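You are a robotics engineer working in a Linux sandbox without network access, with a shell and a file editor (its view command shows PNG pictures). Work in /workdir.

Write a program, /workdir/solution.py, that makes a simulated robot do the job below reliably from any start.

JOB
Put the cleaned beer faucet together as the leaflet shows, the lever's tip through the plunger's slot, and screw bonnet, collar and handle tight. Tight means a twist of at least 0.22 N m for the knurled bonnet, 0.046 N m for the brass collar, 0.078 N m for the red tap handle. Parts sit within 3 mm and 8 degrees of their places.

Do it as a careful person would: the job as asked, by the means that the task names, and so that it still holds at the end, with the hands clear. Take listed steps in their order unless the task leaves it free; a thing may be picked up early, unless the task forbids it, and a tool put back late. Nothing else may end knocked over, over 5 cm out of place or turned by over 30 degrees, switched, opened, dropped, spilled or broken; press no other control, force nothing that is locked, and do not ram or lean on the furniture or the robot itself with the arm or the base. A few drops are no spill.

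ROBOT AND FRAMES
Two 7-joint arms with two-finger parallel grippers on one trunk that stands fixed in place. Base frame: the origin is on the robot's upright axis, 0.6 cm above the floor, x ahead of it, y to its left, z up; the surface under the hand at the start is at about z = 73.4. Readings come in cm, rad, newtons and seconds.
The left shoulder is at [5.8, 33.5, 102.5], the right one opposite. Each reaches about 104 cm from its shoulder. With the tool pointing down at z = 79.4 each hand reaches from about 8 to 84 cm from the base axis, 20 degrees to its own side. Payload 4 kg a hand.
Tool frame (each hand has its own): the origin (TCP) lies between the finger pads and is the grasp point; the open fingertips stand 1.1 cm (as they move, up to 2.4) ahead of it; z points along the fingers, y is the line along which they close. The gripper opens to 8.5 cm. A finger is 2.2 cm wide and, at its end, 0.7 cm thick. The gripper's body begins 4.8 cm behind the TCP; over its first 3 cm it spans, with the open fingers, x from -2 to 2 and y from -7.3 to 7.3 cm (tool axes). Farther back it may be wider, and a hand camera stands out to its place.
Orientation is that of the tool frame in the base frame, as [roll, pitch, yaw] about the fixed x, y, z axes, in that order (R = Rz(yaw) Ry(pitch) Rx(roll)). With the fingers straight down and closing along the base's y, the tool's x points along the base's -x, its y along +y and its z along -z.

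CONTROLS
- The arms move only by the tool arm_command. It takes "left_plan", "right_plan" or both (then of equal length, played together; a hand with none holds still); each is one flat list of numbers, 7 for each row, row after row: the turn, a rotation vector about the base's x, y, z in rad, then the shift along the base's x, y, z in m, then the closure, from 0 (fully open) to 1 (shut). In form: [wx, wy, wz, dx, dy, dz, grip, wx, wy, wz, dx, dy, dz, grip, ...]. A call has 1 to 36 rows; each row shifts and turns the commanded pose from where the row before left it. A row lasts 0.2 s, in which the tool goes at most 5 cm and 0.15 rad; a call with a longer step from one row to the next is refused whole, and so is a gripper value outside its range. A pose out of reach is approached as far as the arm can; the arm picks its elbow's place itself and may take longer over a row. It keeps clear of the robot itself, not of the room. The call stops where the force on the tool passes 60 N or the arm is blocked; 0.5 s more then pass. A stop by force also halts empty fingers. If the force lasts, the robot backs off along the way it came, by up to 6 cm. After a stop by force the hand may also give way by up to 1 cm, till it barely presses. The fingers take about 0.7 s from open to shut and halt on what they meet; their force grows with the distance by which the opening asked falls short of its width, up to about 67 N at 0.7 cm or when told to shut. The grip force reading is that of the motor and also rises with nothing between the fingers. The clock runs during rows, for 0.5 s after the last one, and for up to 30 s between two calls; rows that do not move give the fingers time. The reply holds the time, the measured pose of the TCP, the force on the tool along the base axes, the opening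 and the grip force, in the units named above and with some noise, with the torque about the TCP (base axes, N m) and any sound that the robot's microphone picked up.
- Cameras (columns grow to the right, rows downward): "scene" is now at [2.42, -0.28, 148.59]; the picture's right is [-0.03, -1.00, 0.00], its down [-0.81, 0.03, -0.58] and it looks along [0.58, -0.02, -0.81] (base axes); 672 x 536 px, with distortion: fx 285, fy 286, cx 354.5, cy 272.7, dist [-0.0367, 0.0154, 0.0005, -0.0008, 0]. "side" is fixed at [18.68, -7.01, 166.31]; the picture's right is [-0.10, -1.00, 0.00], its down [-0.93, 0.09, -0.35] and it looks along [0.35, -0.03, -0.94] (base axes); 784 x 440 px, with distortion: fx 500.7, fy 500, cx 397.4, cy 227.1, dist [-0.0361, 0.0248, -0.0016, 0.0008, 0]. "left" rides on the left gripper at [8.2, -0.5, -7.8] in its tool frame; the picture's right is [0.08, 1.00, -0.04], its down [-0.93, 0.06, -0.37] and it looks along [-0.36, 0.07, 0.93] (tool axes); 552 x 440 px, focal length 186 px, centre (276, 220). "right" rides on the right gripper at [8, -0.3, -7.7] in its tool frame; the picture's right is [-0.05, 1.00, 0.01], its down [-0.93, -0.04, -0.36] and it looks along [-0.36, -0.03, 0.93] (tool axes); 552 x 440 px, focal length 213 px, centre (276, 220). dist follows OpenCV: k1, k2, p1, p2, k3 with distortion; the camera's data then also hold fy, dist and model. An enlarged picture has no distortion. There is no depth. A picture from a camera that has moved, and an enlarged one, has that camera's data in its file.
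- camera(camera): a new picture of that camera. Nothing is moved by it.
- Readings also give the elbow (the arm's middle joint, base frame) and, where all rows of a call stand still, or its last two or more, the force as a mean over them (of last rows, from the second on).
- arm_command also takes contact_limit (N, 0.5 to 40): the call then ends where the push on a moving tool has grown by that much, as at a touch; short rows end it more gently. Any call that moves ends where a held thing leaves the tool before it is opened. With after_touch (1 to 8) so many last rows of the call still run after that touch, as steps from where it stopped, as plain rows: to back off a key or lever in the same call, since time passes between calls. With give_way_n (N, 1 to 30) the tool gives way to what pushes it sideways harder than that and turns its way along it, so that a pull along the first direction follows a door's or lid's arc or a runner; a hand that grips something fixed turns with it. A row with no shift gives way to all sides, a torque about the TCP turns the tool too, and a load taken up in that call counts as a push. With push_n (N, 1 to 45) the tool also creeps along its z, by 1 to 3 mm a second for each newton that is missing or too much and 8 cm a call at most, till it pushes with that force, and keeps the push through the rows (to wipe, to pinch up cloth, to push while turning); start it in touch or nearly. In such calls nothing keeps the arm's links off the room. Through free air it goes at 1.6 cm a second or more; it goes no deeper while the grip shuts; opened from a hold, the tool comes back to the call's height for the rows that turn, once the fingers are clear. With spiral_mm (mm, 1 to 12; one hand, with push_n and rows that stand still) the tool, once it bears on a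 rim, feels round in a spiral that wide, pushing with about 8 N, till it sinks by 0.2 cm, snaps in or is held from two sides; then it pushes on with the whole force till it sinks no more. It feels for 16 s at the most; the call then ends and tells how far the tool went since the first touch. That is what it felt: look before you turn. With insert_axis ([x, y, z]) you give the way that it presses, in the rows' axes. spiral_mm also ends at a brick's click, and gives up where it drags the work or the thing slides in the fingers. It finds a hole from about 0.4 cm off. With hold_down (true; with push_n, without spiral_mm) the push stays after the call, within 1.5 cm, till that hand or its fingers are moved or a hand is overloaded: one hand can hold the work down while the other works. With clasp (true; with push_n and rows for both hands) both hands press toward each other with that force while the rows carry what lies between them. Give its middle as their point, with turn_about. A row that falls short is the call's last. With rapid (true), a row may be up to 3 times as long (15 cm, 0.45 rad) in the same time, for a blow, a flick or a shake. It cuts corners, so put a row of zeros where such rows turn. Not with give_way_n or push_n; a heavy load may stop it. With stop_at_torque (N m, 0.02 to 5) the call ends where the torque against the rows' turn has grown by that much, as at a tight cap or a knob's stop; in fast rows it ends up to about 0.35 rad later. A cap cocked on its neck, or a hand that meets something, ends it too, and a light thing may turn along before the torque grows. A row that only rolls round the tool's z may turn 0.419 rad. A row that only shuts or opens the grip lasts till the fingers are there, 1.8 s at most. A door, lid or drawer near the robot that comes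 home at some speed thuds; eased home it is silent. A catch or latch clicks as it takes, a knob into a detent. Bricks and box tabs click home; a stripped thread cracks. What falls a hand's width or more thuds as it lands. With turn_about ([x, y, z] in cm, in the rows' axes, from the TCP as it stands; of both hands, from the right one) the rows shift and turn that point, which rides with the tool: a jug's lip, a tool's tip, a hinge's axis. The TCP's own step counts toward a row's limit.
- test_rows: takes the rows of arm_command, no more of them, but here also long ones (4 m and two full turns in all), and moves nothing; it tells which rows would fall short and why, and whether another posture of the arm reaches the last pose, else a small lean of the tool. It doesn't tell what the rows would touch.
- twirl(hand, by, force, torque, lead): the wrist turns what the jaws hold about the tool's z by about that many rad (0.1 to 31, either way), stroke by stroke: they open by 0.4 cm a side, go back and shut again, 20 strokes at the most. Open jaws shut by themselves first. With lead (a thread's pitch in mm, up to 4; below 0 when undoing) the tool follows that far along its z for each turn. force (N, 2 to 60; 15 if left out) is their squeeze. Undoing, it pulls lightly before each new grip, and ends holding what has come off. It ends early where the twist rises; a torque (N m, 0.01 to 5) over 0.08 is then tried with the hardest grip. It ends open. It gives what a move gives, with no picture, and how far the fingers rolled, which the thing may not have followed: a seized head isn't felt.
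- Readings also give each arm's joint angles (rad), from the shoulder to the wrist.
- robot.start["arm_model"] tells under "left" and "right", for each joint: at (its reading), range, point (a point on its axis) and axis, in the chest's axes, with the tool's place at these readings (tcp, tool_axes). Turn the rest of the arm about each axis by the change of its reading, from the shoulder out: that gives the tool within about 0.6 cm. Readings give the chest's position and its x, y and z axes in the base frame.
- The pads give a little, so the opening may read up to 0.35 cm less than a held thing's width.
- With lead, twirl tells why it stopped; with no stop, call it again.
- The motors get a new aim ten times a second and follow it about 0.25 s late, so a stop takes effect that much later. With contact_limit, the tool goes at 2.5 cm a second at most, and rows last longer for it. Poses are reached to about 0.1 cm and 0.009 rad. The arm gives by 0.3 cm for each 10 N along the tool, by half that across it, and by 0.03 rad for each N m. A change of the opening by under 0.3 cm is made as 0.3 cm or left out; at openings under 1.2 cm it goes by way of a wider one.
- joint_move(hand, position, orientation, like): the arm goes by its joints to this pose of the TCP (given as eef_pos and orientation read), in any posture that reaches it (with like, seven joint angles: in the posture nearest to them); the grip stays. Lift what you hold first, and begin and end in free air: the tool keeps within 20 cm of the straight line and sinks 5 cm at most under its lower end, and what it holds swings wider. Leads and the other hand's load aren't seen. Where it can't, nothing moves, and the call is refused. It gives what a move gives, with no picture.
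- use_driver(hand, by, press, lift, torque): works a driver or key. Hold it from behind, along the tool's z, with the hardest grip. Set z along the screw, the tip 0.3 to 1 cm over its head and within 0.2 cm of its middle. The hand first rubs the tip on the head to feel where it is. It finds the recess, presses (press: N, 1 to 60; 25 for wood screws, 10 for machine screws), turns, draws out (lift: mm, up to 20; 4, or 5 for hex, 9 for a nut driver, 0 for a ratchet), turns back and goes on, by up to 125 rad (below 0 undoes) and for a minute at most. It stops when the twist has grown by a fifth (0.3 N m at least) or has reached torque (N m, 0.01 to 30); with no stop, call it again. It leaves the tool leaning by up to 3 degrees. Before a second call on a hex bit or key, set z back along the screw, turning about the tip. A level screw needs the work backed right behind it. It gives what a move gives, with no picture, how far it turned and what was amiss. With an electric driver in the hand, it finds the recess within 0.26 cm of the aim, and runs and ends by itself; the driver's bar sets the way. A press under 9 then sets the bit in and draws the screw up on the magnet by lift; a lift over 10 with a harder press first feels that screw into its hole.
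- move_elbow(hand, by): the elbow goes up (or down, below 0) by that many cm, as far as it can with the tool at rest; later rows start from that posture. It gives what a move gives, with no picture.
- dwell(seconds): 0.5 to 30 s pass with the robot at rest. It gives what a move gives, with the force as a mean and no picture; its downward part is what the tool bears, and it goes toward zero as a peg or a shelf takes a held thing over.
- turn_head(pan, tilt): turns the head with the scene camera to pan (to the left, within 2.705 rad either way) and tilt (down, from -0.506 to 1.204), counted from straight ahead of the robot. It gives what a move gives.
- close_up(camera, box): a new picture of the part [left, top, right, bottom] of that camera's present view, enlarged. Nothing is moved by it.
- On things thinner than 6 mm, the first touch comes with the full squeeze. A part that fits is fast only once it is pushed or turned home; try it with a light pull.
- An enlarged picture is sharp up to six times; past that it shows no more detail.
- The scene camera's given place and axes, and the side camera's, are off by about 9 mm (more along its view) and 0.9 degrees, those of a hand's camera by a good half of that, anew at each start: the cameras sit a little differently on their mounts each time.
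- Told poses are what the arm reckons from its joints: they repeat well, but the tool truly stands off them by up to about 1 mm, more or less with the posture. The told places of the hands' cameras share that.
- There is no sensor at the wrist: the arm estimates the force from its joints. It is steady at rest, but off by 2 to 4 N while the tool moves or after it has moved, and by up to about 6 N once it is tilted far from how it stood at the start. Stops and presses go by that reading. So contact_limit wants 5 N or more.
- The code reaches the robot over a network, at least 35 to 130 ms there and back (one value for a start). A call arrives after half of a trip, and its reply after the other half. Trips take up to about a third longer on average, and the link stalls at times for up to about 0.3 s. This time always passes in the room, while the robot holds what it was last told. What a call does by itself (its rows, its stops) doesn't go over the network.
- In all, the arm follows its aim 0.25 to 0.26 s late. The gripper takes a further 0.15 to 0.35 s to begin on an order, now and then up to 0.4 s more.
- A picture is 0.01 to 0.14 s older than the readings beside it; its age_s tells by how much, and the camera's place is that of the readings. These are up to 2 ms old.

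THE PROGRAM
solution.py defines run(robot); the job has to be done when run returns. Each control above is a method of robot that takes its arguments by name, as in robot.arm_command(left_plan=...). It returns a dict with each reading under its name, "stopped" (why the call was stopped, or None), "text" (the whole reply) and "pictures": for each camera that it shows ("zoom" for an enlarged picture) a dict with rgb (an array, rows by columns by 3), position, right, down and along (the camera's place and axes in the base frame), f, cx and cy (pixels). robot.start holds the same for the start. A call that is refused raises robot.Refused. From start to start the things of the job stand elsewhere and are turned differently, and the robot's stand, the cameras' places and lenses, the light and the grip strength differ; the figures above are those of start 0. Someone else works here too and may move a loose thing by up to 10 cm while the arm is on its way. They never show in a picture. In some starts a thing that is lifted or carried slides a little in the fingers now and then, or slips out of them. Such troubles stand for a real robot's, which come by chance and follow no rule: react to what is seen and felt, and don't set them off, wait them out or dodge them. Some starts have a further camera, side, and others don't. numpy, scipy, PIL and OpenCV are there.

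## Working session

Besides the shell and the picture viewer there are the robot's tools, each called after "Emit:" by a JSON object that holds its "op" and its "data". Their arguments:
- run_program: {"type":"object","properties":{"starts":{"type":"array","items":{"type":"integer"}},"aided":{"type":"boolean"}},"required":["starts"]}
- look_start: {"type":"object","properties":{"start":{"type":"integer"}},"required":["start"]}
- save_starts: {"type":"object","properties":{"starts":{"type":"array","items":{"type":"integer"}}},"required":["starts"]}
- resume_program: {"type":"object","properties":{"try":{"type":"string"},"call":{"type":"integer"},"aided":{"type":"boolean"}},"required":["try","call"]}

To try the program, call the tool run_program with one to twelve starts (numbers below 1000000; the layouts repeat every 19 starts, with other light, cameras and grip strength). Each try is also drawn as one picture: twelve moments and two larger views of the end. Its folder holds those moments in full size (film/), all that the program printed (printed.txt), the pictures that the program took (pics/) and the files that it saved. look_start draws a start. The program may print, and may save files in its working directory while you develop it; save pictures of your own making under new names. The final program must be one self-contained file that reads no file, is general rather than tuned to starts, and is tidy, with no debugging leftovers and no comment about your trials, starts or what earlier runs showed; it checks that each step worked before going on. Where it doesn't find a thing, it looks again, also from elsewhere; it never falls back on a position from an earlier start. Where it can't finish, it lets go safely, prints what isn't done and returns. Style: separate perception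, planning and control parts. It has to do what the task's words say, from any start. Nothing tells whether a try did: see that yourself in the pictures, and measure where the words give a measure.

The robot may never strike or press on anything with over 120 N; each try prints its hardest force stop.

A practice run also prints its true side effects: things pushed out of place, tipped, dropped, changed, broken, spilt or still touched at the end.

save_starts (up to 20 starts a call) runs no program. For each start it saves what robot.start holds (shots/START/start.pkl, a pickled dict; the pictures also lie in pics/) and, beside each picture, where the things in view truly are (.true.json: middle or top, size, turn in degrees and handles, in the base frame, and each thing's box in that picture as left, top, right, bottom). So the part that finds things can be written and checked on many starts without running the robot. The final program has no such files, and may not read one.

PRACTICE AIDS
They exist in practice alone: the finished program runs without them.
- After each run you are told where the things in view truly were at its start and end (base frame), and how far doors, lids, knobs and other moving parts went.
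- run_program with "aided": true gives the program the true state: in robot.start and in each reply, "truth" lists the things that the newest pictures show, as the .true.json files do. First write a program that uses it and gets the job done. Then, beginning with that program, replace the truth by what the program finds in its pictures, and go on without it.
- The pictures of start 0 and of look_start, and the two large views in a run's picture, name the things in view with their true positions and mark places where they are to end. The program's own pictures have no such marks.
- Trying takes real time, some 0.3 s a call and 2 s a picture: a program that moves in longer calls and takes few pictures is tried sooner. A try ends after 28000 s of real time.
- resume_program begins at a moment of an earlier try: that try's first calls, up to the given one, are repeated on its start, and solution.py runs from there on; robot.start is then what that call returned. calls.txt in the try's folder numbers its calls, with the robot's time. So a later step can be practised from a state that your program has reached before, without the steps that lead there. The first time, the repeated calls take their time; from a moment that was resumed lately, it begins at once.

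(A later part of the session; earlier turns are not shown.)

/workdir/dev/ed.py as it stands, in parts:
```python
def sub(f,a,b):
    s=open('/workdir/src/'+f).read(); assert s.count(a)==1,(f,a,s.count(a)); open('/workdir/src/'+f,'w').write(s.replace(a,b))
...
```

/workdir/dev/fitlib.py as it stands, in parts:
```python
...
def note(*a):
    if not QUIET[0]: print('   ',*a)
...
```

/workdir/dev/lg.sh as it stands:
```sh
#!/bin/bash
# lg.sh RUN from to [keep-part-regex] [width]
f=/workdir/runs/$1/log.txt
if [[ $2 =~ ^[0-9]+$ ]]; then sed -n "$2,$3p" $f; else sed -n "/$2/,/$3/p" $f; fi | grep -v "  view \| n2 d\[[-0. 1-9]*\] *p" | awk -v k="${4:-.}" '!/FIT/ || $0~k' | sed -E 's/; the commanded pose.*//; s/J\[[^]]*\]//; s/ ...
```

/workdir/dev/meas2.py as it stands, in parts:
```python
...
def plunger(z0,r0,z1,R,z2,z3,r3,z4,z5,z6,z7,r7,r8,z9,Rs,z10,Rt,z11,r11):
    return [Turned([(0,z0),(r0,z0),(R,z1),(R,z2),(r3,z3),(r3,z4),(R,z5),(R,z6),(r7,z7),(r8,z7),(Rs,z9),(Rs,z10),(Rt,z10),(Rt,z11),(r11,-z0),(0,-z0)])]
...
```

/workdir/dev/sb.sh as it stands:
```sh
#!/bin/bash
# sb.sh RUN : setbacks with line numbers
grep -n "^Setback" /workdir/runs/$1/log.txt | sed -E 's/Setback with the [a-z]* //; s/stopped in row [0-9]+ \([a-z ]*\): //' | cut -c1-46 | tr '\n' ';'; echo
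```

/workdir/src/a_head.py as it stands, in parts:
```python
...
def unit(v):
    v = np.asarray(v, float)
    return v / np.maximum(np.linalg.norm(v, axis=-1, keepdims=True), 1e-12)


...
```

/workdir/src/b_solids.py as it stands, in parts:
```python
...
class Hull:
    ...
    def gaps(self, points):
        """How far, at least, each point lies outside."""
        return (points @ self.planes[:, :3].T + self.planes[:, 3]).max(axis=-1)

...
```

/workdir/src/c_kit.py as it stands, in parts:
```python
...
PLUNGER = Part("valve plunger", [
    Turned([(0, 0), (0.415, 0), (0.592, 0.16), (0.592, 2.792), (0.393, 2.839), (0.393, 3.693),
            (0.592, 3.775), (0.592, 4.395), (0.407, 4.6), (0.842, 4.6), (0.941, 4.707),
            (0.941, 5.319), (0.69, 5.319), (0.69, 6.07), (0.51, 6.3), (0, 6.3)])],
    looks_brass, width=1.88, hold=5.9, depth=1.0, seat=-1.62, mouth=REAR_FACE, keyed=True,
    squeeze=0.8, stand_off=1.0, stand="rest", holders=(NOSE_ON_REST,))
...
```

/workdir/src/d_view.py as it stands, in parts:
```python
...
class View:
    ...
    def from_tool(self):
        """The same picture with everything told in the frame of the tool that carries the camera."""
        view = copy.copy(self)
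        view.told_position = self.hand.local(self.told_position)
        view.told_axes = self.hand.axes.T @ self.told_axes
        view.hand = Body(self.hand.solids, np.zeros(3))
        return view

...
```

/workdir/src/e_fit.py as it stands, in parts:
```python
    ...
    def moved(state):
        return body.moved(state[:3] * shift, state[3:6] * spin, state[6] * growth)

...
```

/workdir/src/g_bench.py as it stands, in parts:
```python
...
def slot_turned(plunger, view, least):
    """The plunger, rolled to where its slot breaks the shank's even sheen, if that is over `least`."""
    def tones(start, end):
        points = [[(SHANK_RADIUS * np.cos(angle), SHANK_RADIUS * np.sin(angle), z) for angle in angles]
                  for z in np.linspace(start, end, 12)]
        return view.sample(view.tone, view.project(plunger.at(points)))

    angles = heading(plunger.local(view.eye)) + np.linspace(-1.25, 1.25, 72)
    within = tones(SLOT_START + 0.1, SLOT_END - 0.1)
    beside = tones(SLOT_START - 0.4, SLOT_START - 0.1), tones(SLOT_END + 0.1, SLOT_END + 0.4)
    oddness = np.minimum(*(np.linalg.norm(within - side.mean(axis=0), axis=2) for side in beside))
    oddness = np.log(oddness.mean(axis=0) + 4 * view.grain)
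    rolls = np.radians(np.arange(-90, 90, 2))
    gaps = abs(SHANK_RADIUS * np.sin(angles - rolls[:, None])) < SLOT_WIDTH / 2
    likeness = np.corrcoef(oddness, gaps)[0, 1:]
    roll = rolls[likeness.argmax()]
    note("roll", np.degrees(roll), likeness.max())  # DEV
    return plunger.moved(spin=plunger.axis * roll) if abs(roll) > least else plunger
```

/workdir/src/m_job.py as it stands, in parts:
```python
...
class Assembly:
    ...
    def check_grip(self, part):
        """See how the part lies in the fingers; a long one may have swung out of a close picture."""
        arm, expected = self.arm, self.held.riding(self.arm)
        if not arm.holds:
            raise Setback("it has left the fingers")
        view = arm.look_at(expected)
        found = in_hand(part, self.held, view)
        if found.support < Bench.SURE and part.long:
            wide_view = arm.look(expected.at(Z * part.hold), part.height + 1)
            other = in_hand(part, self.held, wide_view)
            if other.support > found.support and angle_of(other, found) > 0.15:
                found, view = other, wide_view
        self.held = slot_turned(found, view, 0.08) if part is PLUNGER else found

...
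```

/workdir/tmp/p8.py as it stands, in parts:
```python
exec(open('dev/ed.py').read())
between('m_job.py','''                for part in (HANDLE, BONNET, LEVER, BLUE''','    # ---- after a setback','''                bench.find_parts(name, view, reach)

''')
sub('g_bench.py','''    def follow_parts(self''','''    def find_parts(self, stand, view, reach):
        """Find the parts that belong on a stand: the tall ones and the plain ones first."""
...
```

```bash
cd /workdir && dev/lg.sh 036_start143 219 290 . 200
```

```text
 plan plunger seats 2.16 right [0.09 -0.00 0. -1.58] proper_holds 1.76
 [276.6] r n15 d[16.95 47.03 -12.57] p[56.93 -10.99 87.3] lean[0.09 -0.] yaw-1.58 f[1.6 -0.7 1.] w2.81 g0.0 
 FIT plunger [57.04 -5.29 74.63] z [-0.01 -0.99 0.07] sup0.80 0.8 0.78 ERR[0. -0.04 -0.04]
 FIT plunger [57.04 -5.30 74.60] z [-0.01 -0.99 0.07] sup0.70 0.7 0.78 ERR[0. -0.05 -0.07]
 [281.2] r n3 d[0.01 0.01 -6.58] cl12 p[56.95 -10.93 80.78] lean[0.1 -0.] yaw-1.59 f[2.4 -1. 1.8] w2.81 g0.0 
 FIT plunger [57.04 -5.32 74.63] z [-0.01 -0.99 0.07] sup0.84 0.84 0.77 ERR[-0. -0.07 -0.04]
 FIT plunger [57.04 -5.31 74.66] z [-0.01 -0.99 0.07] sup0.73 0.73 0.77 ERR[-0. -0.06 -0.01]
 roll -16.0 0.92
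 plan plunger seats 2.77 right [-0.07 0.00 0. -1.58] proper_holds 1.76
 [283.4] r n5 d[0. 0.23 6.56] p[56.92 -10.72 87.34] lean[-0.08 0.00] yaw-1.58 f[3. -0.9 0.4] w2.81 g0.0 
 FIT plunger [57.02 -5.29 74.63] z [-0.01 -0.99 0.07] sup0.79 0.79 0.81 ERR[-0.02 -0.04 -0.04]
 FIT plunger [57.02 -5.29 74.61] z [-0.01 -0.99 0.08] sup0.70 0.7 0.81 ERR[-0.03 -0.04 -0.04]
 [287.3] r n3 d[-0.03 0.03 -6.57] cl12 p[56.93 -10.68 80.75] lean[-0.08 0.00] yaw-1.58 f[0.7 1.1 -0.5] w2.81 g0.0 
 FIT plunger [57.01 -5.33 74.63] z [-0.01 -0.99 0.07] sup0.85 0.85 0.78 ERR[-0.02 -0.08 -0.04]
 FIT plunger [57.01 -5.31 74.68] z [-0.01 -0.99 0.07] sup0.74 0.74 0.78 ERR[-0.02 -0.06 0.01]
 roll -2.0 0.93
 [290.8] r n10 d[0.01 -0.02 -3.9] cl10 p[56.91 -10.72 76.81] lean[-0.08 0.00] yaw-1.58 f[2.5 -0.4 1.6] w2.81 g0.1 
 [294.1] r n4 d[0. 0. 0.] {'push_n': 4} p[56.94 -10.69 76.55] lean[-0.08 0.00] yaw-1.58 f[2.3 -0.6 1.1] w2.81 g0.3 
 [296.4] r n4 d[0. 0. 0.] {'push_n': 4} p[56.96 -10.66 76.6] lean[-0.07 0.] yaw-1.58 f[1.6 -0.5 3.9] w1.72 g30.4 
 TRUE plunger ([57.0, -8.2, 74.9], -91.0, 12, [73.6, 76.1])
 [297.8] r n4 d[0. 0. 1.2] cl20 p[56.96 -10.71 77.64] lean[-0.07 0.] yaw-1.58 f[1.8 -1.4 -0.2] w1.72 g30.2 
## insert plunger cpu 171
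 [300.2] r n9 d[-0.45 0.09 6.06] p[56.48 -10.6 83.7] lean[-0.02 -0.27] yaw-1.60 f[2.4 0. 0.5] w1.72 g30.2 
 FIT held was [5.49 -0.01 1.47] z [-1. 0.00 0.00] sup0.00 
 FIT held same [5.46 -0.01 1.47] z [-1. 0.00 0.00] sup0.80 
 FIT held other [5.46 -0.01 1.47] z [-1. 0.00 0.00] sup0.80 
 roll 12.00 0.25
 TRUE plunger ([60.9, -8.3, 81.2], -92.0, 4, [80.2, 82.2])
 FIT plunger [60.94 -5.35 81.21] z [-0.03 -1. 0.] sup0.00 ERR[-0.05 -0.01 0.02]
 FIT faucet [60.95 -1.38 81.47] z [0. 0. 1.] sup0.73 
 [304.2] r n7 d[-3.73 0.13 3.31] p[56.58 -10.62 86.03] lean[-0.01 -0.06] yaw-1.60 f[2.9 -0.2 -0.7] w1.72 g29.9 
 [305.4] r n3 d[3.99 -0.11 -3.2] p[60.6 -10.69 82.82] lean[-0.00 -0.06] yaw-1.60 f[2.4 -0.3 -0.8] w1.72 g30.8 
 FIT held was [5.46 -0.01 1.47] z [-1. 0.00 0.00] sup0.00 
 FIT held same [5.46 -0.01 1.48] z [-1. 0.00 0.00] sup0.78 
 FIT held other [5.46 -0.01 1.48] z [-1. 0.00 0.00] sup0.78 
 roll 28.0 0.25
 TRUE plunger ([60.8, -8.2, 81.2], -92.0, 8, [80.2, 82.3])
 FIT plunger [60.84 -5.24 81.29] z [-0.02 -1. 0.00] sup0.00 ERR[-0.04 0. 0.11]
 FIT faucet [60.96 -1.37 81.49] z [0. 0. 1.] sup0.79 
 [308.3] r n7 d[-3.38 0.12 3.35] p[57.18 -10.64 86.21] lean[0.00 0.26] yaw-1.60 f[0.6 -0.8 0.4] w1.72 g30.5 
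 [309.5] r n3 d[3.86 -0.12 -3.37] p[61.11 -10.71 82.77] lean[0.00 0.26] yaw-1.60 f[1. -0.3 -0.7] w1.72 g30.3 
 FIT held was [5.46 -0.01 1.48] z [-1. 0.00 0.00] sup0.00 
 FIT held same [5.45 -0.02 1.49] z [-1. 0.00 0.00] sup0.75 
 FIT held other [5.44 -0.02 1.52] z [-1. 0.00 -0.00] sup0.77 
 roll -86.0 0.88
 TRUE plunger ([60.8, -8.2, 81.2], -92.0, 26, [80.0, 82.4])
 FIT plunger [60.88 -5.26 81.26] z [-0.03 -0.99 0.00] sup0.00 ERR[-0.01 -0.02 0.08]
 FIT faucet [61.02 -1.37 81.51] z [0. 0. 1.] sup0.72 
Setback with the plunger: it keeps sliding in the fingers.
## recover plunger cpu 174
 [313.8] r n13 d[-5.97 -11.34 3.32] p[55.1 -22.12 86.13] lean[-0.00 -0.02] yaw-1.81 f[0.6 -0.9 -0.8] w1.72 g30.4 
 [317.3] r n3 d[0. 0. -6.85] cl15 p[55.14 -22.05 79.34] lean[-0.00 -0.02] yaw-1.81 f[1.6 0.5 0.9] w1.72 g30.7 
 [319.9] r n11 d[0. 0. -2.] cl7 p[55.13 -22.06 77.93] lean[-0.00 -0.02] yaw-1.81 f[0.9 0.6 0.9] w1.72 g30.6 stopped in row 10 (right hand): CONTACT
 [321.4] r n3 d[0. 0. 0.] p[55.14 -22.06 77.93] lean[-0.00 -0.02] yaw-1.81 f[1.2 0.4 0.4] w2.81 g0.1 
 [322.8] r n4 d[-0.11 0.03 4.2] p[55.01 -22.07 82.14] lean[-0.00 -0.02] yaw-1.81 f[2. 0.1 -1.6] w2.81 g0.0 
## pick plunger cpu 174
```

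```bash
cd /workdir && cat src/d_view.py | sed -n 1,133p; cat dev/ed.py
```

```text
# ======================================================================================
# Perception: pictures and outline fitting
# ======================================================================================

class Mount:
    """How a camera truly sits against its told pose: a shift and a turn in its own axes."""

    SPREAD = np.array([0.5, 0.5, 0.7, 0.01, 0.01, 0.01])

    def __init__(self, error=(0.0,) * 6):
        self.error = np.array(error)


class View:
    """One picture together with its camera."""

    def __init__(self, picture, mount):
        self.rgb, self.mount = np.asarray(picture["rgb"], np.uint8), mount
        self.f, self.centre = picture["f"], np.array([picture["cx"], picture["cy"]]) - 0.5
        self.size = np.array(self.rgb.shape[1::-1])
        self.told_position = np.array(picture["position"], float)
        axes = np.column_stack([picture[name] for name in ("right", "down", "along")])
        self.told_axes = Rotation.from_matrix(axes).as_matrix()
        self.tone = cv2.GaussianBlur(np.sqrt(self.rgb.astype(np.float32) + 10), (0, 0), 0.8)
        steps = np.linalg.norm(self.tone[::3, 2::3] - self.tone[::3, :-2:3], axis=2) / 2
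        self.grain = max(float(np.median(steps)), 0.02)
        self.hand, self.load, self.edge_maps = None, None, {}

    @property
    def screens(self):
        return [body for body in (self.hand, self.load) if body]

    def from_tool(self):
        """The same picture with everything told in the frame of the tool that carries the camera."""
        view = copy.copy(self)
        view.told_position = self.hand.local(self.told_position)
        view.told_axes = self.hand.axes.T @ self.told_axes
        view.hand = Body(self.hand.solids, np.zeros(3))
        return view

    def mounted(self, error):
        view = copy.copy(self)
        view.mount = Mount(error)
        return view

    def pose(self, error=None):
        error = self.mount.error if error is None else error
        return self.told_position + self.told_axes @ error[:3], self.told_axes @ turn(error[3:])

    @property
    def eye(self):
        return self.pose()[0]

    def project(self, points, error=None):
        eye, axes = self.pose(error)
        seen = (points - eye) @ axes
        return self.centre + self.f * seen[..., :2] / np.maximum(seen[..., 2:], 1e-3)

    def ray(self, pixels):
        offsets = (np.asarray(pixels, float) - self.centre) / self.f
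        return unit(np.insert(offsets, 2, 1.0, axis=-1) @ self.pose()[1].T)

    def on_level(self, pixels, height):
        rays, eye = self.ray(pixels), self.eye
        return eye + rays * (height - eye[2]) / rays[..., 2:]

    def shows(self, pixels, margin=3):
        return ((pixels > margin) & (pixels < self.size - 1 - margin)).all(axis=-1)

    def pixel_size(self, point):
        eye, axes = self.pose()
        return max((point - eye) @ axes[:, 2], 1.0) / self.f

    def sample(self, image, pixels):
        return cv2.remap(image, pixels.astype(np.float32), None, cv2.INTER_LINEAR,
                         borderMode=cv2.BORDER_REPLICATE)

    def visible(self, body, screens):
        """Pixels all over what is to be seen of a body."""
        points = body.skins[0]
        for screen in (body, *screens, *self.screens):
            points = points[~screen.hides(points, self.eye)]
        pixels = self.project(points)
        return pixels[self.shows(pixels)]

    def colours(self, body, screens):
        """The colours seen on a body, against the brightness of what lies round it."""
        pixels = self.visible(body, screens)
        if len(pixels) < 4:
            return np.zeros((0, 3))
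        around = self.sample(self.tone, (3 * pixels - 2 * pixels.mean(axis=0))[None])[0] ** 2
        return self.sample(self.tone, pixels[None])[0] ** 2 / np.percentile(around[:, 1], 70)


class Trace:
    """A body's outline laid over a view, with the picture's edge strength across each point."""

    def __init__(self, body, view, reach, screens=(), gap=5.0):
        self.spacing = gap * view.pixel_size(body.position)
        local, tangents = body.outline(view.eye, self.spacing, [*screens, *view.screens])
        pixels = view.project(body.at(local))
        along = view.project(body.at(local + 0.01 * tangents)) - pixels
        shortening = np.linalg.norm(along, axis=1) * view.pixel_size(body.position) / 0.01
        keep = view.shows(pixels) & (shortening > 0.2)
        self.local, self.pixels, along = local[keep], pixels[keep], unit(along[keep])
        self.normals = along[:, ::-1] * [1, -1]
        self.offsets = np.arange(-reach, reach + 1.0)
        self.strength = np.zeros((len(self.local), len(self.offsets)))
        if len(self.local):
            across = np.arange(-reach - 1, reach + 2.0)[:, None] * self.normals[:, None]
            lines = [view.sample(view.tone, (self.pixels + k * along)[:, None] + across)
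                     for k in (-2, -1, 0, 1, 2)]
            mean = np.mean(lines, axis=0)
            slope = np.linalg.norm(mean[:, 2:] - mean[:, :-2], axis=2) / 2
            stray = np.linalg.norm(lines[4] + lines[3] - lines[1] - lines[0], axis=2)[:, 1:-1] / 6
            self.strength = np.maximum(slope - stray, 0) / view.grain

    def travel(self, body, view):
        """How many pixels each point goes across its edge, were the body and view as given."""
        return ((view.project(body.at(self.local)) - self.pixels) * self.normals).sum(axis=1)

    def nearest_edges(self, spread):
        """For each point, the offset in pixels of the likeliest edge, and a weight for it."""
        s = self.strength
        peaks = (s[:, 1:-1] >= s[:, :-2]) & (s[:, 1:-1] > s[:, 2:]) & (s[:, 1:-1] > 1.5)
        trust = peaks * s[:, 1:-1] ** 2 / (s[:, 1:-1] ** 2 + 16)
        rank = trust * s[:, 1:-1] ** 0.25 * np.exp(-0.5 * (self.offsets[1:-1] / spread) ** 2)
        rows, best = np.arange(len(s)), rank.argmax(axis=1)
        left, middle, right = (s[rows, best + k] for k in range(3))
        fraction = 0.5 * (right - left) / np.maximum(2 * middle - left - right, 1e-6)
        return self.offsets[best + 1] + np.clip(fraction, -0.5, 0.5), trust[rows, best]


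def sub(f,a,b):
    s=open('/workdir/src/'+f).read(); assert s.count(a)==1,(f,a,s.count(a)); open('/workdir/src/'+f,'w').write(s.replace(a,b))
def between(f,a,b,new):
    s=open('/workdir/src/'+f).read(); i=s.index(a); j=s.index(b,i+1) if b else len(s); open('/workdir/src/'+f,'w').write(s[:i]+new+s[j:])
```

```bash
cd /workdir && dev/sb.sh 036_start145; grep -n "^## " runs/036_start145/log.txt | head -40 | tr '\n' ';'
```

```text
86:plunger: test release.;193:plunger: it can't be put on as it is held.;222:plunger: test release.;355:lever: test release.;540:ball washer: it doesn't go home.;591:ball washer: the held thing left the tool;;755:ball washer: the black ball washer isn't w;914:ball washer: the black ball washer isn't w;1070:ball washer: there is no way to take the ;1220:ball washer: the black ball washer isn't ;1374:ball washer: there is no way to take the ;1522:ball washer: there is no way to take the ;1670:ball washer: the black ball washer isn't ;1753:bonnet: test release.;1805:bonnet: it can't be put on as it is held.;1835:bonnet: it can't be put on as it is held.;2048:tap handle: test release.;
5:## survey cpu 0;11:## fingers cpu 16;21:## fingers cpu 17;29:## faucet cpu 18;39:## stock cpu 21;62:## pick valve plunger cpu 55;82:## insert valve plunger cpu 58;83:## drop valve plunger cpu 58;87:## recover valve plunger cpu 58;95:## stock cpu 58;120:## search valve plunger cpu 102;162:## pick valve plunger cpu 167;192:## insert valve plunger cpu 173;194:## recover valve plunger cpu 173;200:## pick valve plunger cpu 173;218:## insert valve plunger cpu 176;219:## drop valve plunger cpu 176;223:## recover valve plunger cpu 176;243:## stock cpu 177;268:## search valve plunger cpu 224;274:## pick valve plunger cpu 228;302:## insert valve plunger cpu 231;332:## pick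 ball lever cpu 232;351:## insert ball lever cpu 236;352:## drop ball lever cpu 236;356:## recover ball lever cpu 236;376:## stock cpu 237;399:## search ball lever cpu 283;417:## pick ball lever cpu 311;435:## insert ball lever cpu 311;467:## pick black ball washer cpu 313;486:## insert black ball washer cpu 321;541:## recover black ball washer cpu 325;548:## pick black ball washer cpu 325;589:## insert black ball washer cpu 332;592:## recover black ball washer cpu 333;612:## stock cpu 334;633:## search black ball washer cpu 369;738:## pick black ball washer cpu 428;756:## recover black ball washer cpu 434;
```

```bash
cd /workdir && cat src/k_arm.py
```

```text
# ======================================================================================
# Control: the arms and the cameras
# ======================================================================================

def lens_of(picture):
    return picture["f"], np.array([picture["cx"], picture["cy"]]), np.array(np.shape(picture["rgb"])[1::-1])


def zoom_box(lens, seen, span):
    """The part of a camera's view that holds `span` cm round a point given in its axes."""
    f, centre, size = lens
    middle = centre + f * seen[:2] / seen[2]
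    zoom = np.clip(size[1] * seen[2] ** 2 / (2 * span * f * length(seen)), 1.05, 6)
    half = size / zoom / 2
    middle = np.clip(middle, half, size - half)
    return [float(v) for v in (*(middle - half), *(middle + half))]


class Head:
    """The scene camera on the head."""

    def __init__(self, robot):
        self.robot, self.mount, self.picture = robot, Mount(), None

    def turn(self, pan):
        self.robot.turn_head(pan=pan, tilt=0.9)
        self.picture = self.robot.camera(camera="scene")["pictures"]["scene"]

    def look(self, point, span):
        """An enlarged picture that shows at least `span` cm round the point."""
        eye, axes = View(self.picture, Mount()).pose()
        box = zoom_box(lens_of(self.picture), (point - eye) @ axes, span)
        picture = self.robot.close_up(camera="scene", box=box)["pictures"]["zoom"]
        view = View(picture, self.mount)
        keep(None, view, picture)  # DEV
        return view


class Arm:
    """One arm with its gripper and its camera."""

    OPEN = 8.5
    EASY_POSTURE = [-0.6, 0.35, 0.0, 1.65, 0.0, 1.15, 1.55]
    STEP = 0.1  # the arm takes up its aim in steps of this length

    def __init__(self, robot, side):
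        self.robot, self.side = robot, side
        self.sign = 1 if side == "left" else -1
        self.shoulder = np.array(robot.start["chest position"]) + [5.8, 33.5 * self.sign, 0]
        self.mount, self.camera_seats = Mount(), []
        self._read(robot.start)
        self.aim, self.opening = self.pose, min(self.width, self.OPEN)
        picture = robot.start["pictures"].get(side) or robot.camera(camera=side)["pictures"][side]
        self.lens = lens_of(picture)
        self._view(picture)

    # ---- readings

    @property
    def pose(self):
        return pose(self.position, self.axes)

    @property
    def holds(self):
        """Whether something keeps the jaws from closing as far as they were told."""
        return self.width > self.opening + 0.2

    @property
    def parked(self):
        return self.position[1] * self.sign > 56 and self.position[2] > 98

    def _read(self, reply):
        def reading(name):
            return np.array(reply[f"{self.side}_{name}"], float)

        self.position, self.width = reading("eef_pos"), float(reading("width"))
        self.axes = Rotation.from_euler("xyz", reading("orientation")).as_matrix()
        self.force = reading("mean force" if f"{self.side}_mean force" in reply else "force")
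        self.joints = reading("joint angles")

    def _call(self, control, **arguments):
        try:
            reply = control(**arguments)
        except self.robot.Refused as why:
            raise Setback(f"the robot refused: {why}") from None
        self._read(reply)
        trace(self, reply, arguments)  # DEV
        return reply

    # ---- camera

    def _view(self, picture):
        view = View(picture, self.mount)
        self.camera_seats.append(self.axes.T @ np.c_[view.told_axes, view.told_position - self.position])
        seat = np.median(self.camera_seats, axis=0)
        self.camera = pose(seat[:, 3], Rotation.from_matrix(seat[:, :3]).as_matrix())
        hand = carrier(self.camera, pose(view.told_position, view.told_axes))
        view.hand = Body(gripper(round(self.width, 1)), hand.position, hand.axes)
        keep(self, view, picture)  # DEV
        return view

    def look(self, point, span):
        """An enlarged picture that shows at least `span` cm round the point."""
        seen = (self.camera.riding(self).local(point) - self.mount.error[:3]) @ turn(self.mount.error[3:])
        reply = self.robot.close_up(camera=self.side, box=zoom_box(self.lens, seen, span))
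        return self._view(reply["pictures"]["zoom"])

    def look_at(self, body):
        """An enlarged picture of a whole body."""
        eye, sights = self.camera.riding(self).position, body.skin
        middle = unit(unit(sights - eye).min(axis=0) + unit(sights - eye).max(axis=0))
        return self.look(eye + 10 * middle, 0.9 + 10 * np.linalg.norm(unit(sights - eye) - middle, axis=1).max())

    # ---- moves

    def _split(self, hand, roll):
        """An orientation as a lean off the vertical and a yaw, with the wrist rolled about so far."""
        lean = turn_between(-Z, hand.axis)
        about = heading(wrist(self, hand)) + self.sign * roll
        return np.r_[turn_vector(lean), about + wrapped(heading(-(lean.T @ hand.axes)[:, 0]) - about)]

    def way_to(self, *stations, step=1.5):
        """Poses, a row apart, from the aim through the stations, never past the wrist's end stop."""
        way, start = [self.aim], self._split(self.aim, np.pi - self.joints[6])
        for station in stations:
            end, shift = self._split(station, 2.7), station.position - way[-1].position
            if abs(wrapped(end[3] - start[3])) < 0.2 and length(level(shift)) < 8:
                end[3] = start[3] + wrapped(end[3] - start[3])
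            swing = length((end - start)[:3]) + abs(end[3] - start[3])
            count = int(np.ceil(max(length(shift) / step, swing / 0.14, 1) - 1e-6))
            way += [pose(position, turn(angles[:3]) @ pointing_down(angles[3])) for position, angles in
                    zip(np.linspace(way[-1].position, station.position, count + 1)[1:],
                        np.linspace(start, end, count + 1)[1:])]
            start = end
        return way

    def play(self, stations=(), step=4.0, rest=1, **options):
        """Go through the stations and stand still for some rows; tells why it stopped early, if so."""
        way = self.way_to(*stations, step=step)
        rows = [np.r_[turn_vector(after.axes @ before.axes.T), (after.position - before.position) / 100]
                for before, after in zip(way, way[1:])] + [np.zeros(6)] * rest
        closure = np.clip(1 - self.opening / self.OPEN, 0, 1)
        for first in range(0, len(rows), 36):
            plan = [float(v) for row in rows[first:first + 36] for v in (*row, closure)]
            stopped = self._call(self.robot.arm_command, **{f"{self.side}_plan": plan}, **options)["stopped"]
            if stopped:
                self.aim = self.pose
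                return stopped
        self.aim = stations[-1] if stations else self.aim
        return None

    def go(self, *stations, step=4.0, **options):
        """Go through stations in free air; an arm that gets stuck backs out the way it came."""
        way = self.way_to(*stations, step=step)
        for route in (stations, stations[-1:]):
            stopped = self.play(route, step, **options)
            if stopped:
                raise Setback(stopped)
            miss = self.aim.seen_from(self)
            if length(miss.position) < 0.3 and length(turn_vector(miss.axes)) < 0.04:
                return
            self.aim = self.pose
        here = np.argmin([length(hand.position - self.position) + 20 * angle_of(hand, self) for hand in way])
        self.play(way[here::-1][1:4], step)
        raise Setback(f"the {self.side} hand fell short of its goal")

    def park(self):
        """Go aside, out of the way of the other arm and out of the head's sight, elbow up."""
        aside = pose([40, 58 * self.sign, 100], pointing_down(2.2 * self.sign))
        if abs(self.joints - self.EASY_POSTURE)[[2, 4]].max() < 0.8 and self.joints[1] > 0:
            self.go(aside)
            return
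        for station in (None, aside, pose([32, 36 * self.sign, 104], aside.axes)):
            if station:
                self.play([station])
            try:
                self._call(self.robot.joint_move, hand=self.side, position=aside.position.tolist(),
                           orientation=Rotation.from_matrix(aside.axes).as_euler("xyz").tolist(),
                           like=self.EASY_POSTURE)
                return
            except Setback:
                continue
            finally:
                self.aim = self.pose
        self.go(aside)

    def settle(self, point, target):
        """Bring a point that rides with the tool as close to its target as the arm's steps allow."""
        for _ in range(4):
            miss = target - self.pose.at(point)
            if abs(miss).max() < 0.6 * self.STEP:
                return
            slack = np.clip(self.aim.position - self.position, -0.7 * self.STEP, 0.7 * self.STEP)
            self.aim = pose(self.position + slack, self.aim.axes)
            steps = np.where(abs(miss) < 0.6 * self.STEP, 0, np.round(miss / self.STEP))
            self.go(pose(self.position + self.STEP * steps, self.aim.axes))

    def feel_in(self, direction):
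        """Press lightly and feel round; tells whether the held part sank in or is held from two sides."""
        why = self.play(rest=3, push_n=8, spiral_mm=3, insert_axis=[float(v) for v in direction])
        self.aim = self.pose
        return "two sides" in (why or "")

    def touch_down(self):
        """Go on until the fingertips bear lightly on the ground."""
        self.play(rest=4, push_n=4)
        self.aim = pose(self.position, self.aim.axes)

    def jaws(self, opening, on_ground=False):
        self.opening = opening
        if on_ground:
            self.touch_down()
        else:
            self.play(rest=3)

    def twirl(self, by, torque):
        """Screw what lies between the jaws; gives how far they rolled and whether the torque was met."""
        reply = self._call(self.robot.twirl, hand=self.side, by=by, force=15, torque=torque,
                           lead=float(np.copysign(1.5, by)))
        self.aim, self.opening = self.pose, self.width
        why = reply["stopped"] or ""
        slipped = re.search(r"at about ([\d.]+) N m", why)
        met = float(slipped[1]) > 0.7 * torque if slipped else "torque asked" in why
        return abs(reply.get("fingers rolled", 0)), met
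```

```bash
cd /workdir && python3 - <<'E'
exec(open('dev/ed.py').read())
sub('m_job.py',"self.held = slot_turned(found, view, 0.08) if part is PLUNGER else found","self.held = slot_turned(found, view.from_tool(), 0.08) if part is PLUNGER else found")
sub('g_bench.py',"""    likeness = np.corrcoef(oddness, gaps)[0, 1:]
    roll = rolls[likeness.argmax()]
    note("roll", np.degrees(roll), likeness.max())  # DEV
    return plunger.moved(spin=plunger.axis * roll) if abs(roll) > least else plunger""",
"""    likeness = unit(gaps - gaps.mean(axis=1, keepdims=True)) @ unit(oddness - oddness.mean())
    roll = rolls[likeness.argmax()]
    note("roll", np.degrees(roll), likeness.max())  # DEV
    return plunger.moved(spin=plunger.axis * roll) if abs(roll) > least and likeness.max() > 0.45 else plunger""")
E
sed -n 1,69p src/a_head.py; dev/lg.sh 036_start145 435 592 "lever|black|stem|held" 170
```

```text
"""Assemble the beer faucet: plunger, lever, two washers, bonnet, collar, handle.

Lengths are in cm and angles in rad, in the robot's base frame unless said otherwise.
"""
import copy
import re
from dataclasses import dataclass, replace
from functools import cached_property, lru_cache

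import cv2
import numpy as np
from scipy import ndimage
from scipy.spatial import ConvexHull, KDTree
from scipy.spatial.transform import Rotation

X, Y, Z = np.eye(3)
DOWN = np.diag([-1.0, 1.0, -1.0])


class Setback(Exception):
    """A step did not work out; it may be tried again."""


def unit(v):
    v = np.asarray(v, float)
    return v / np.maximum(np.linalg.norm(v, axis=-1, keepdims=True), 1e-12)


def turn(vector):
    return Rotation.from_rotvec(vector).as_matrix()


def turn_vector(matrix):
    return Rotation.from_matrix(matrix).as_rotvec()


def turn_between(a, b):
    """The least turn that takes direction a into direction b."""
    return turn(unit(np.cross(a, b)) * angle_between(a, b))


def angle_between(a, b):
    return float(np.arctan2(np.linalg.norm(np.cross(a, b)), np.dot(a, b)))


def heading(v):
    return float(np.arctan2(v[1], v[0]))


def wrapped(angle, period=2 * np.pi):
    return (angle + period / 2) % period - period / 2


def level(v):
    return np.asarray(v, float) * [1, 1, 0]


def length(v):
    return float(np.linalg.norm(v))


def pointing_down(yaw):
    return turn(Z * yaw) @ DOWN


def yaws(count):
    return [turn(Z * yaw) for yaw in np.arange(count) * 2 * np.pi / count]


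## insert lever cpu 311
 [577.2] l n36 d[6.02 -2.33 11.33] p[61.97 -3.1 88.71] lean[-0.94 0.14] yaw1.40 f[-0.2 1.3 0.1] w0.83 g33.1 
 [578.4] l n3 d[0. 0. 2.99] p[61.91 -3.17 91.63] lean[-0.94 0.14] yaw1.40 f[-0.2 0. 1.2] w0.83 g33.2 
 [579.9] l n3 d[3.95 -0.64 -1.] p[65.9 -3.79 90.65] lean[-0.94 0.15] yaw1.40 f[1.4 2.2 0.] w0.83 g33.5 
 FIT held was [-3.24 0.01 4.75] z [0.81 -0.00 -0.57] sup0.00 
 FIT held same [-3.20 0.02 4.79] z [0.81 -0.00 -0.57] sup0.57 
 FIT held other [-3.27 0.02 4.88] z [0.81 -0.00 -0.57] sup0.63 
 TRUE lever ([65.6, -5.8, 88.2], 112.0, 0, [85.2, 91.2])
 FIT lever [65.56 -5.86 85.15] z [-0.00 0.00 1.] sup0.00 ERR[-0.04 -0.06 -0.]
 [582.5] l n2 d[0.05 0.02 -1.58] cl12 p[65.92 -3.78 89.06] lean[-0.94 0.14] yaw1.40 f[0.6 0.1 0.3] w0.83 g33.0 
 [589.5] l n21 d[0. 0. -3.89] cl8 p[65.88 -3.78 86.79] lean[-0.94 0.14] yaw1.40 f[0. 0.1 2.] w0.83 g33.2 stopped in row 11 (left hand): CONTACT
 at [-0.01 -0.01 0.50]
 [606.8] l n3 d[0. 0. 0.] {'push_n': 8, 'spiral_mm': 3, 'insert_axis': [-0.0, -0.0, -1.0]} p[65.73 -3.56 86.5] lean[-0.95 0.09] yaw1.45 f[-0. 0.4 7.6] w0.83 g33.1 the lef
 at [-0.17 -0.04 0.23]
 at [-0.17 -0.04 0.23]
 [608.8] l n3 d[0. 0. 0.] p[65.72 -3.55 86.48] lean[-0.96 0.09] yaw1.46 f[-0.9 1.4 0.6] w1.84 g0.1 
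 [610.3] l n4 d[-0.06 0.02 4.18] p[65.54 -3.37 89.96] lean[-0.95 0.10] yaw1.44 f[0.8 0.4 -0.1] w1.84 g0.2 
 TRUE lever ([65.5, -5.7, 84.4], 120.0, 5, [81.3, 87.5])
 FIT lever [65.54 -5.85 81.23] z [-0.00 0.00 1.] sup0.49 0.49 1.0 ERR[0.03 -0.14 -0.13]
 FIT lever [65.54 -5.86 80.85] z [-0.00 -0. 1.] sup0.48 0.48 1.0 ERR[0.04 -0.17 -0.51]
 along lever -0.11
## pick black  cpu 313
 plan black  seats 1.04 right [0. 0. 0. -1.68] proper_holds 1.78
 [620.2] l n1 d[0.05 0.01 0.39] p[65.75 -3.56 91.17] lean[-0.96 0.09] yaw1.46 f[1.4 -0.3 -0.3] w1.84 g0.1 
 [624.0] l {'position': [40.0, 58.0, 100.0], 'orientation': [3.14, 0.0, -0.94], 'like': [-0.6, 0.35, 0.0, 1.65, 0.0, 1.15, 1.55]} p[39.99 58.02 100.04] lean[0. -0.00] yaw
 [628.7] r n20 d[19.44 66.91 -8.85] p[59.46 9.04 91.15] lean[-0.00 0.00] yaw-1.68 f[0.4 0.5 -0.6] w2.77 g0.1 
 FIT black  [59.27 8.96 75.58] z [0. 0. 1.] sup0.83 0.83 1.0 ERR[-0.03 0.06 0.12]
 FIT black  [59.26 8.95 75.54] z [0.00 -0.00 1.] sup0.67 0.67 1.0 ERR[-0.03 0.05 0.08]
 [634.0] r n4 d[-0.17 0.05 -9.4] cl12 p[59.22 9.04 81.76] lean[-0.00 0.00] yaw-1.68 f[-1.1 1.3 -0.3] w2.77 g0.0 
 FIT black  [59.29 8.98 75.58] z [0. 0. 1.] sup0.86 0.86 0.97 ERR[-0.01 0.08 0.12]
 FIT black  [59.29 8.97 75.56] z [-0. -0. 1.] sup0.76 0.76 0.98 ERR[-0.01 0.07 0.1]
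 [637.4] r n11 d[0.02 0.02 -4.2] cl10 p[59.29 9.04 77.5] lean[-0.00 0.00] yaw-1.69 f[-0.1 1.1 0.4] w2.77 g0.1 
 [639.0] r n3 d[0. 0. 0.] p[59.3 9.05 77.54] lean[-0.00 0.00] yaw-1.69 f[-0.1 1. 0.7] w1.76 g17.3 
 TRUE black  ([59.3, 8.9, 75.7], 72.0, 0, [75.5, 75.9])
 [640.8] r n6 d[0. 0. 2.4] cl20 p[59.33 9.11 79.97] lean[-0.00 0.00] yaw-1.68 f[0.2 0.8 -0.3] w1.76 g17.1 
## insert black  cpu 321
 [646.0] r n22 d[2.28 -15.15 11.98] p[61.63 -6.1 91.92] lean[-0.00 0.01] yaw-1.48 f[-0.1 0.6 -0.5] w1.76 g17.2 
 [647.4] r n3 d[3.98 0.36 -1.] p[65.59 -5.73 90.89] lean[-0.00 0.01] yaw-1.48 f[-0.7 1.9 -0.6] w1.76 g17.2 
 FIT held was [-0.05 0.00 1.91] z [-0.00 -0.00 -1.] sup0.00 
 FIT held same [-0.05 0.00 1.93] z [-0.00 -0.00 -1.] sup0.71 
 FIT held other [-0.05 0.00 1.93] z [-0.00 -0.00 -1.] sup0.71 
 TRUE black  ([65.6, -5.9, 89.1], 84.0, 0, [88.8, 89.3])
 FIT black  [65.57 -5.78 88.95] z [0.00 -0.00 1.] sup0.00 ERR[-0.02 0.11 0.1]
 FIT stem [65.54 -5.79 83.03] z [0.01 0.01 1.] sup0.41 
 FIT stem [65.54 -5.79 83.03] z [0.01 0.01 1.] sup0.41 
 [650.5] r n2 d[0.04 0.12 -1.73] cl12 p[65.67 -5.6 89.44] lean[-0.01 0.00] yaw-1.47 f[0.2 -0.7 3.5] w1.76 g17.3 
 [656.6] r n13 d[-0.04 -0.04 -3.16] cl8 p[65.61 -5.57 88.53] lean[-0.00 -0.00] yaw-1.47 f[0.4 1.3 0.6] w1.69 g16.7 stopped in row 7 (right hand): CONTACT
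 at [-0.16 0.04 2.49]
 [663.5] r n3 d[0. 0. 0.] {'push_n': 8, 'spiral_mm': 3, 'insert_axis': [-0.0, -0.0, -1.0]} p[65.66 -6.04 87.85] lean[-0.01 0.00] yaw-1.48 f[-0.8 0.6 6.9] w1.69 g20.4 the 
 at [0.3 0.15 1.81]
 [665.1] r n5 d[0. 0. 1.9] cl20 p[65.69 -6.02 89.78] lean[-0.01 0.00] yaw-1.48 f[0.6 -0.2 -0.1] w1.69 g20.3 
 [667.2] r n7 d[-3.88 -1.06 2.14] p[61.81 -7.15 91.94] lean[-0.01 0.] yaw-1.22 f[0.2 0.6 -1.1] w1.69 g20.1 
 [668.6] r n3 d[3.75 1.38 -1.] p[65.51 -5.69 90.93] lean[-0.01 0.] yaw-1.21 f[0.3 0.5 -0.3] w1.69 g19.8 
 FIT held was [-0.05 0.00 1.93] z [-0.00 -0.00 -1.] sup0.71 
 FIT held same [-0.05 -0.00 1.93] z [-0.00 -0.00 -1.] sup0.11 
 FIT held other [-0.25 0.00 1.35] z [-0.78 -0.00 -0.62] sup0.86 
 TRUE black  ([65.6, -5.9, 89.9], 81.0, 54, [88.8, 90.9])
 FIT black  [65.59 -5.93 89.57] z [0.26 -0.73 0.62] sup0.00 ERR[0.06 -0.21 -0.18]
 [672.5] r n11 d[-3.95 -1.42 1.04] p[61.62 -7.16 91.88] lean[-0.73 -0.52] yaw-0.94 f[0. 0.9 -2.] w1.69 g20.3 
 [673.9] r n3 d[3.26 2.32 -2.35] p[64.87 -4.85 89.51] lean[-0.73 -0.52] yaw-0.95 f[0.2 0. -1.] w1.69 g19.6 
 FIT held was [-0.25 0.00 1.35] z [-0.78 -0.00 -0.62] sup0.86 
 FIT held same [-0.25 0.00 1.35] z [-0.78 -0.00 -0.62] sup0.82 
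 FIT held other [-0.25 0.00 1.35] z [-0.78 -0.00 -0.62] sup0.82 
 TRUE black  ([65.4, -5.6, 89.0], 107.0, 3, [88.7, 89.3])
 FIT black  [65.57 -5.84 88.87] z [-0.00 0.00 1.] sup0.00 ERR[0.18 -0.24 0.11]
 FIT stem [65.47 -5.78 82.94] z [0.00 -0.01 1.] sup0.67 
 FIT stem [65.48 -5.78 82.94] z [-0.02 0.00 1.] sup0.55 
 [677.0] r n2 d[-0.07 -0.03 -1.75] cl12 p[64.84 -4.89 87.81] lean[-0.73 -0.52] yaw-0.95 f[0.5 0.6 -1.7] w1.69 g19.9 
 [679.6] r n10 d[0. 0.05 -2.13] cl8 p[64.81 -4.93 87.53] lean[-0.73 -0.52] yaw-0.95 f[-0.1 0. -3.2] w1.69 g20.0 stopped in row 5 (right hand): CONTACT
 at [0.14 -0.01 1.83]
 [696.9] r n3 d[0. 0. 0.] {'push_n': 8, 'spiral_mm': 3, 'insert_axis': [-0.0, -0.0, -1.0]} p[65.02 -4.88 87.54] lean[-0.74 -0.51] yaw-0.96 f[-0.1 -0. 6.3] w1.69 g20.3 the
 at [0.17 0.18 1.85]
Setback with the black : it doesn't go home.
## recover black  cpu 325
 [700.8] r n16 d[-6.54 -10.9 4.] p[58.45 -15.72 91.04] lean[0.01 -0.01] yaw-1.58 f[0.6 1.4 0.] w1.69 g20.2 
 [708.3] r n5 d[0. 0. -14.12] cl15 p[58.46 -15.83 77.32] lean[0. 0.00] yaw-1.60 f[0.2 0.7 -0.6] w1.69 g19.7 
 [710.8] r n11 d[0. 0. -2.] cl7 p[58.53 -15.84 76.2] lean[0.00 0.00] yaw-1.60 f[-0.5 1. 1.] w1.69 g19.8 stopped in row 9 (right hand): CONTACT
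 [712.4] r n3 d[0. 0. 0.] p[58.53 -15.84 76.21] lean[0.00 0.00] yaw-1.60 f[-0.2 1. 0.7] w2.81 g0.1 
 [713.8] r n4 d[0.02 -0. 4.21] p[58.56 -15.83 80.43] lean[0.00 0.00] yaw-1.60 f[0. 0.2 0.2] w2.81 g0.1 
## pick black  cpu 325
 plan black  seats 2.07 right [0.72 -0.02 0. -1.60] proper_holds 1.78
 [717.2] r n10 d[-0.12 -1.52 10.74] p[58.44 -17.32 91.16] lean[0.71 -0.02] yaw-1.60 f[1.5 1.1 0.9] w2.81 g0.1 
 FIT black  [58.61 -15.07 74.56] z [-0.02 -0.78 0.62] sup0.63 0.63 0.96 ERR[0.01 -0.07 0.72]
 FIT black  [58.60 -15.07 74.55] z [-0.02 -0.77 0.63] sup0.54 0.54 0.98 ERR[-0. -0.06 0.71]
 plan black  seats 2.02 right [0.72 -0.02 0. -1.60] proper_holds 1.78
 [719.6] r n3 d[0.14 0.96 0.] p[58.61 -16.39 91.14] lean[0.71 -0.02] yaw-1.60 f[2.2 0.7 0.6] w2.81 g0.0 
 FIT black  [58.61 -15.03 74.56] z [-0.01 -0.78 0.62] sup0.62 0.62 0.98 ERR[0.01 -0.02 0.72]
 FIT black  [58.61 -15.03 74.55] z [-0.01 -0.78 0.62] sup0.55 0.55 0.98 ERR[0.01 -0.02 0.7]
 [725.1] r n4 d[0.01 0.05 -10.64] cl12 p[58.54 -16.3 80.46] lean[0.71 -0.02] yaw-1.59 f[2. 1. 1.1] w2.81 g0.0 
 FIT black  [58.59 -15.11 74.13] z [0.01 -0.3 0.95] sup0.69 0.69 0.86 ERR[-0. 0.01 0.36]
 FIT black  [58.58 -15.00 74.56] z [-0.00 -0.78 0.62] sup0.36 0.36 0.87 ERR[-0.01 0.01 0.72]
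 plan black  seats 1.13 right [0.09 0.01 0. -4.7] proper_holds 1.78
 [734.8] r n31 d[0.08 1. 10.61] p[58.53 -15.42 91.15] lean[0.09 0.01] yaw-4.69 f[0.2 1.1 0.2] w2.81 g0.1 
 FIT black  [58.56 -15.30 74.13] z [0.01 -0.3 0.95] sup0.83 0.83 0.8 ERR[-0.04 -0.17 0.36]
 FIT black  [58.55 -15.30 74.15] z [0.01 -0.30 0.95] sup0.73 0.73 0.77 ERR[-0.04 -0.18 0.38]
 [740.2] r n4 d[-0.03 -0.18 -10.47] cl12 p[58.41 -15.6 80.63] lean[0.09 0.01] yaw-4.69 f[0.9 0.9 0.9] w2.81 g0.0 
 FIT black  [58.57 -15.24 73.89] z [0.01 -0.00 1.] sup0.73 0.73 0.6 ERR[-0.02 -0.05 0.13]
 FIT black  [58.58 -15.13 74.13] z [0.01 -0.3 0.95] sup0.50 0.5 0.64 ERR[-0.01 -0.01 0.36]
 plan black  seats 0.69 right [0.00 0.01 0. -3.11] proper_holds 1.78
 [745.6] r n16 d[-0.02 0.28 10.38] p[58.5 -15.27 91.04] lean[-0.00 0.01] yaw-3.11 f[0.7 0.8 -0.6] w2.81 g0.1 
 FIT black  [58.61 -15.22 73.89] z [0.01 -0.00 1.] sup0.82 0.82 0.66 ERR[0.02 -0.03 0.13]
 FIT black  [58.60 -15.22 73.86] z [0.02 -0.00 1.] sup0.71 0.71 0.67 ERR[0.01 -0.03 0.1]
 [751.1] r n4 d[0.04 0.02 -10.43] cl12 p[58.49 -15.28 80.54] lean[-0.00 0.01] yaw-3.11 f[0.2 1.7 0.4] w2.81 g0.1 
 FIT black  [58.64 -15.21 73.89] z [0.01 -0.00 1.] sup0.84 0.84 0.62 ERR[0.05 -0.01 0.13]
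 FIT black  [58.62 -15.21 73.84] z [0.01 -0.00 1.] sup0.74 0.74 0.65 ERR[0.03 -0.01 0.08]
 [754.5] r n10 d[0.03 0.02 -3.9] cl10 p[58.55 -15.29 76.65] lean[-0.00 0.01] yaw-3.11 f[-0.5 1. -0.6] w2.81 g0.0 
 [759.0] r n4 d[0. 0. 0.] {'push_n': 4} p[58.62 -15.24 76.15] lean[0.00 0.01] yaw-3.11 f[-0.4 0.5 1.5] w2.81 g0.2 
 [761.2] r n4 d[0. 0. 0.] {'push_n': 4} p[58.68 -15.28 76.18] lean[0.00 0.01] yaw-3.11 f[0.7 -0.4 4.] w1.8 g20.1 
 TRUE black  ([58.6, -15.3, 74.0], 68.0, 0, [73.8, 74.2])
 [762.6] r n4 d[0. 0. 1.2] cl20 p[58.6 -15.3 77.19] lean[0.00 0.01] yaw-3.11 f[0.7 0.2 -0.8] w1.8 g19.2 
## insert black  cpu 332
 [767.8] r n28 d[2.83 9. 14.75] p[60.87 -8.32 89.55] lean[-0.00 0.00] yaw-1.83 f[-0.9 1.2 -1.1] w1.3 g0.0 heard: thud | stopped in row 22 (right hand): the held thing lef
Setback with the black : stopped in row 22 (right hand): the held thing left the tool
## recover black  cpu 333
```

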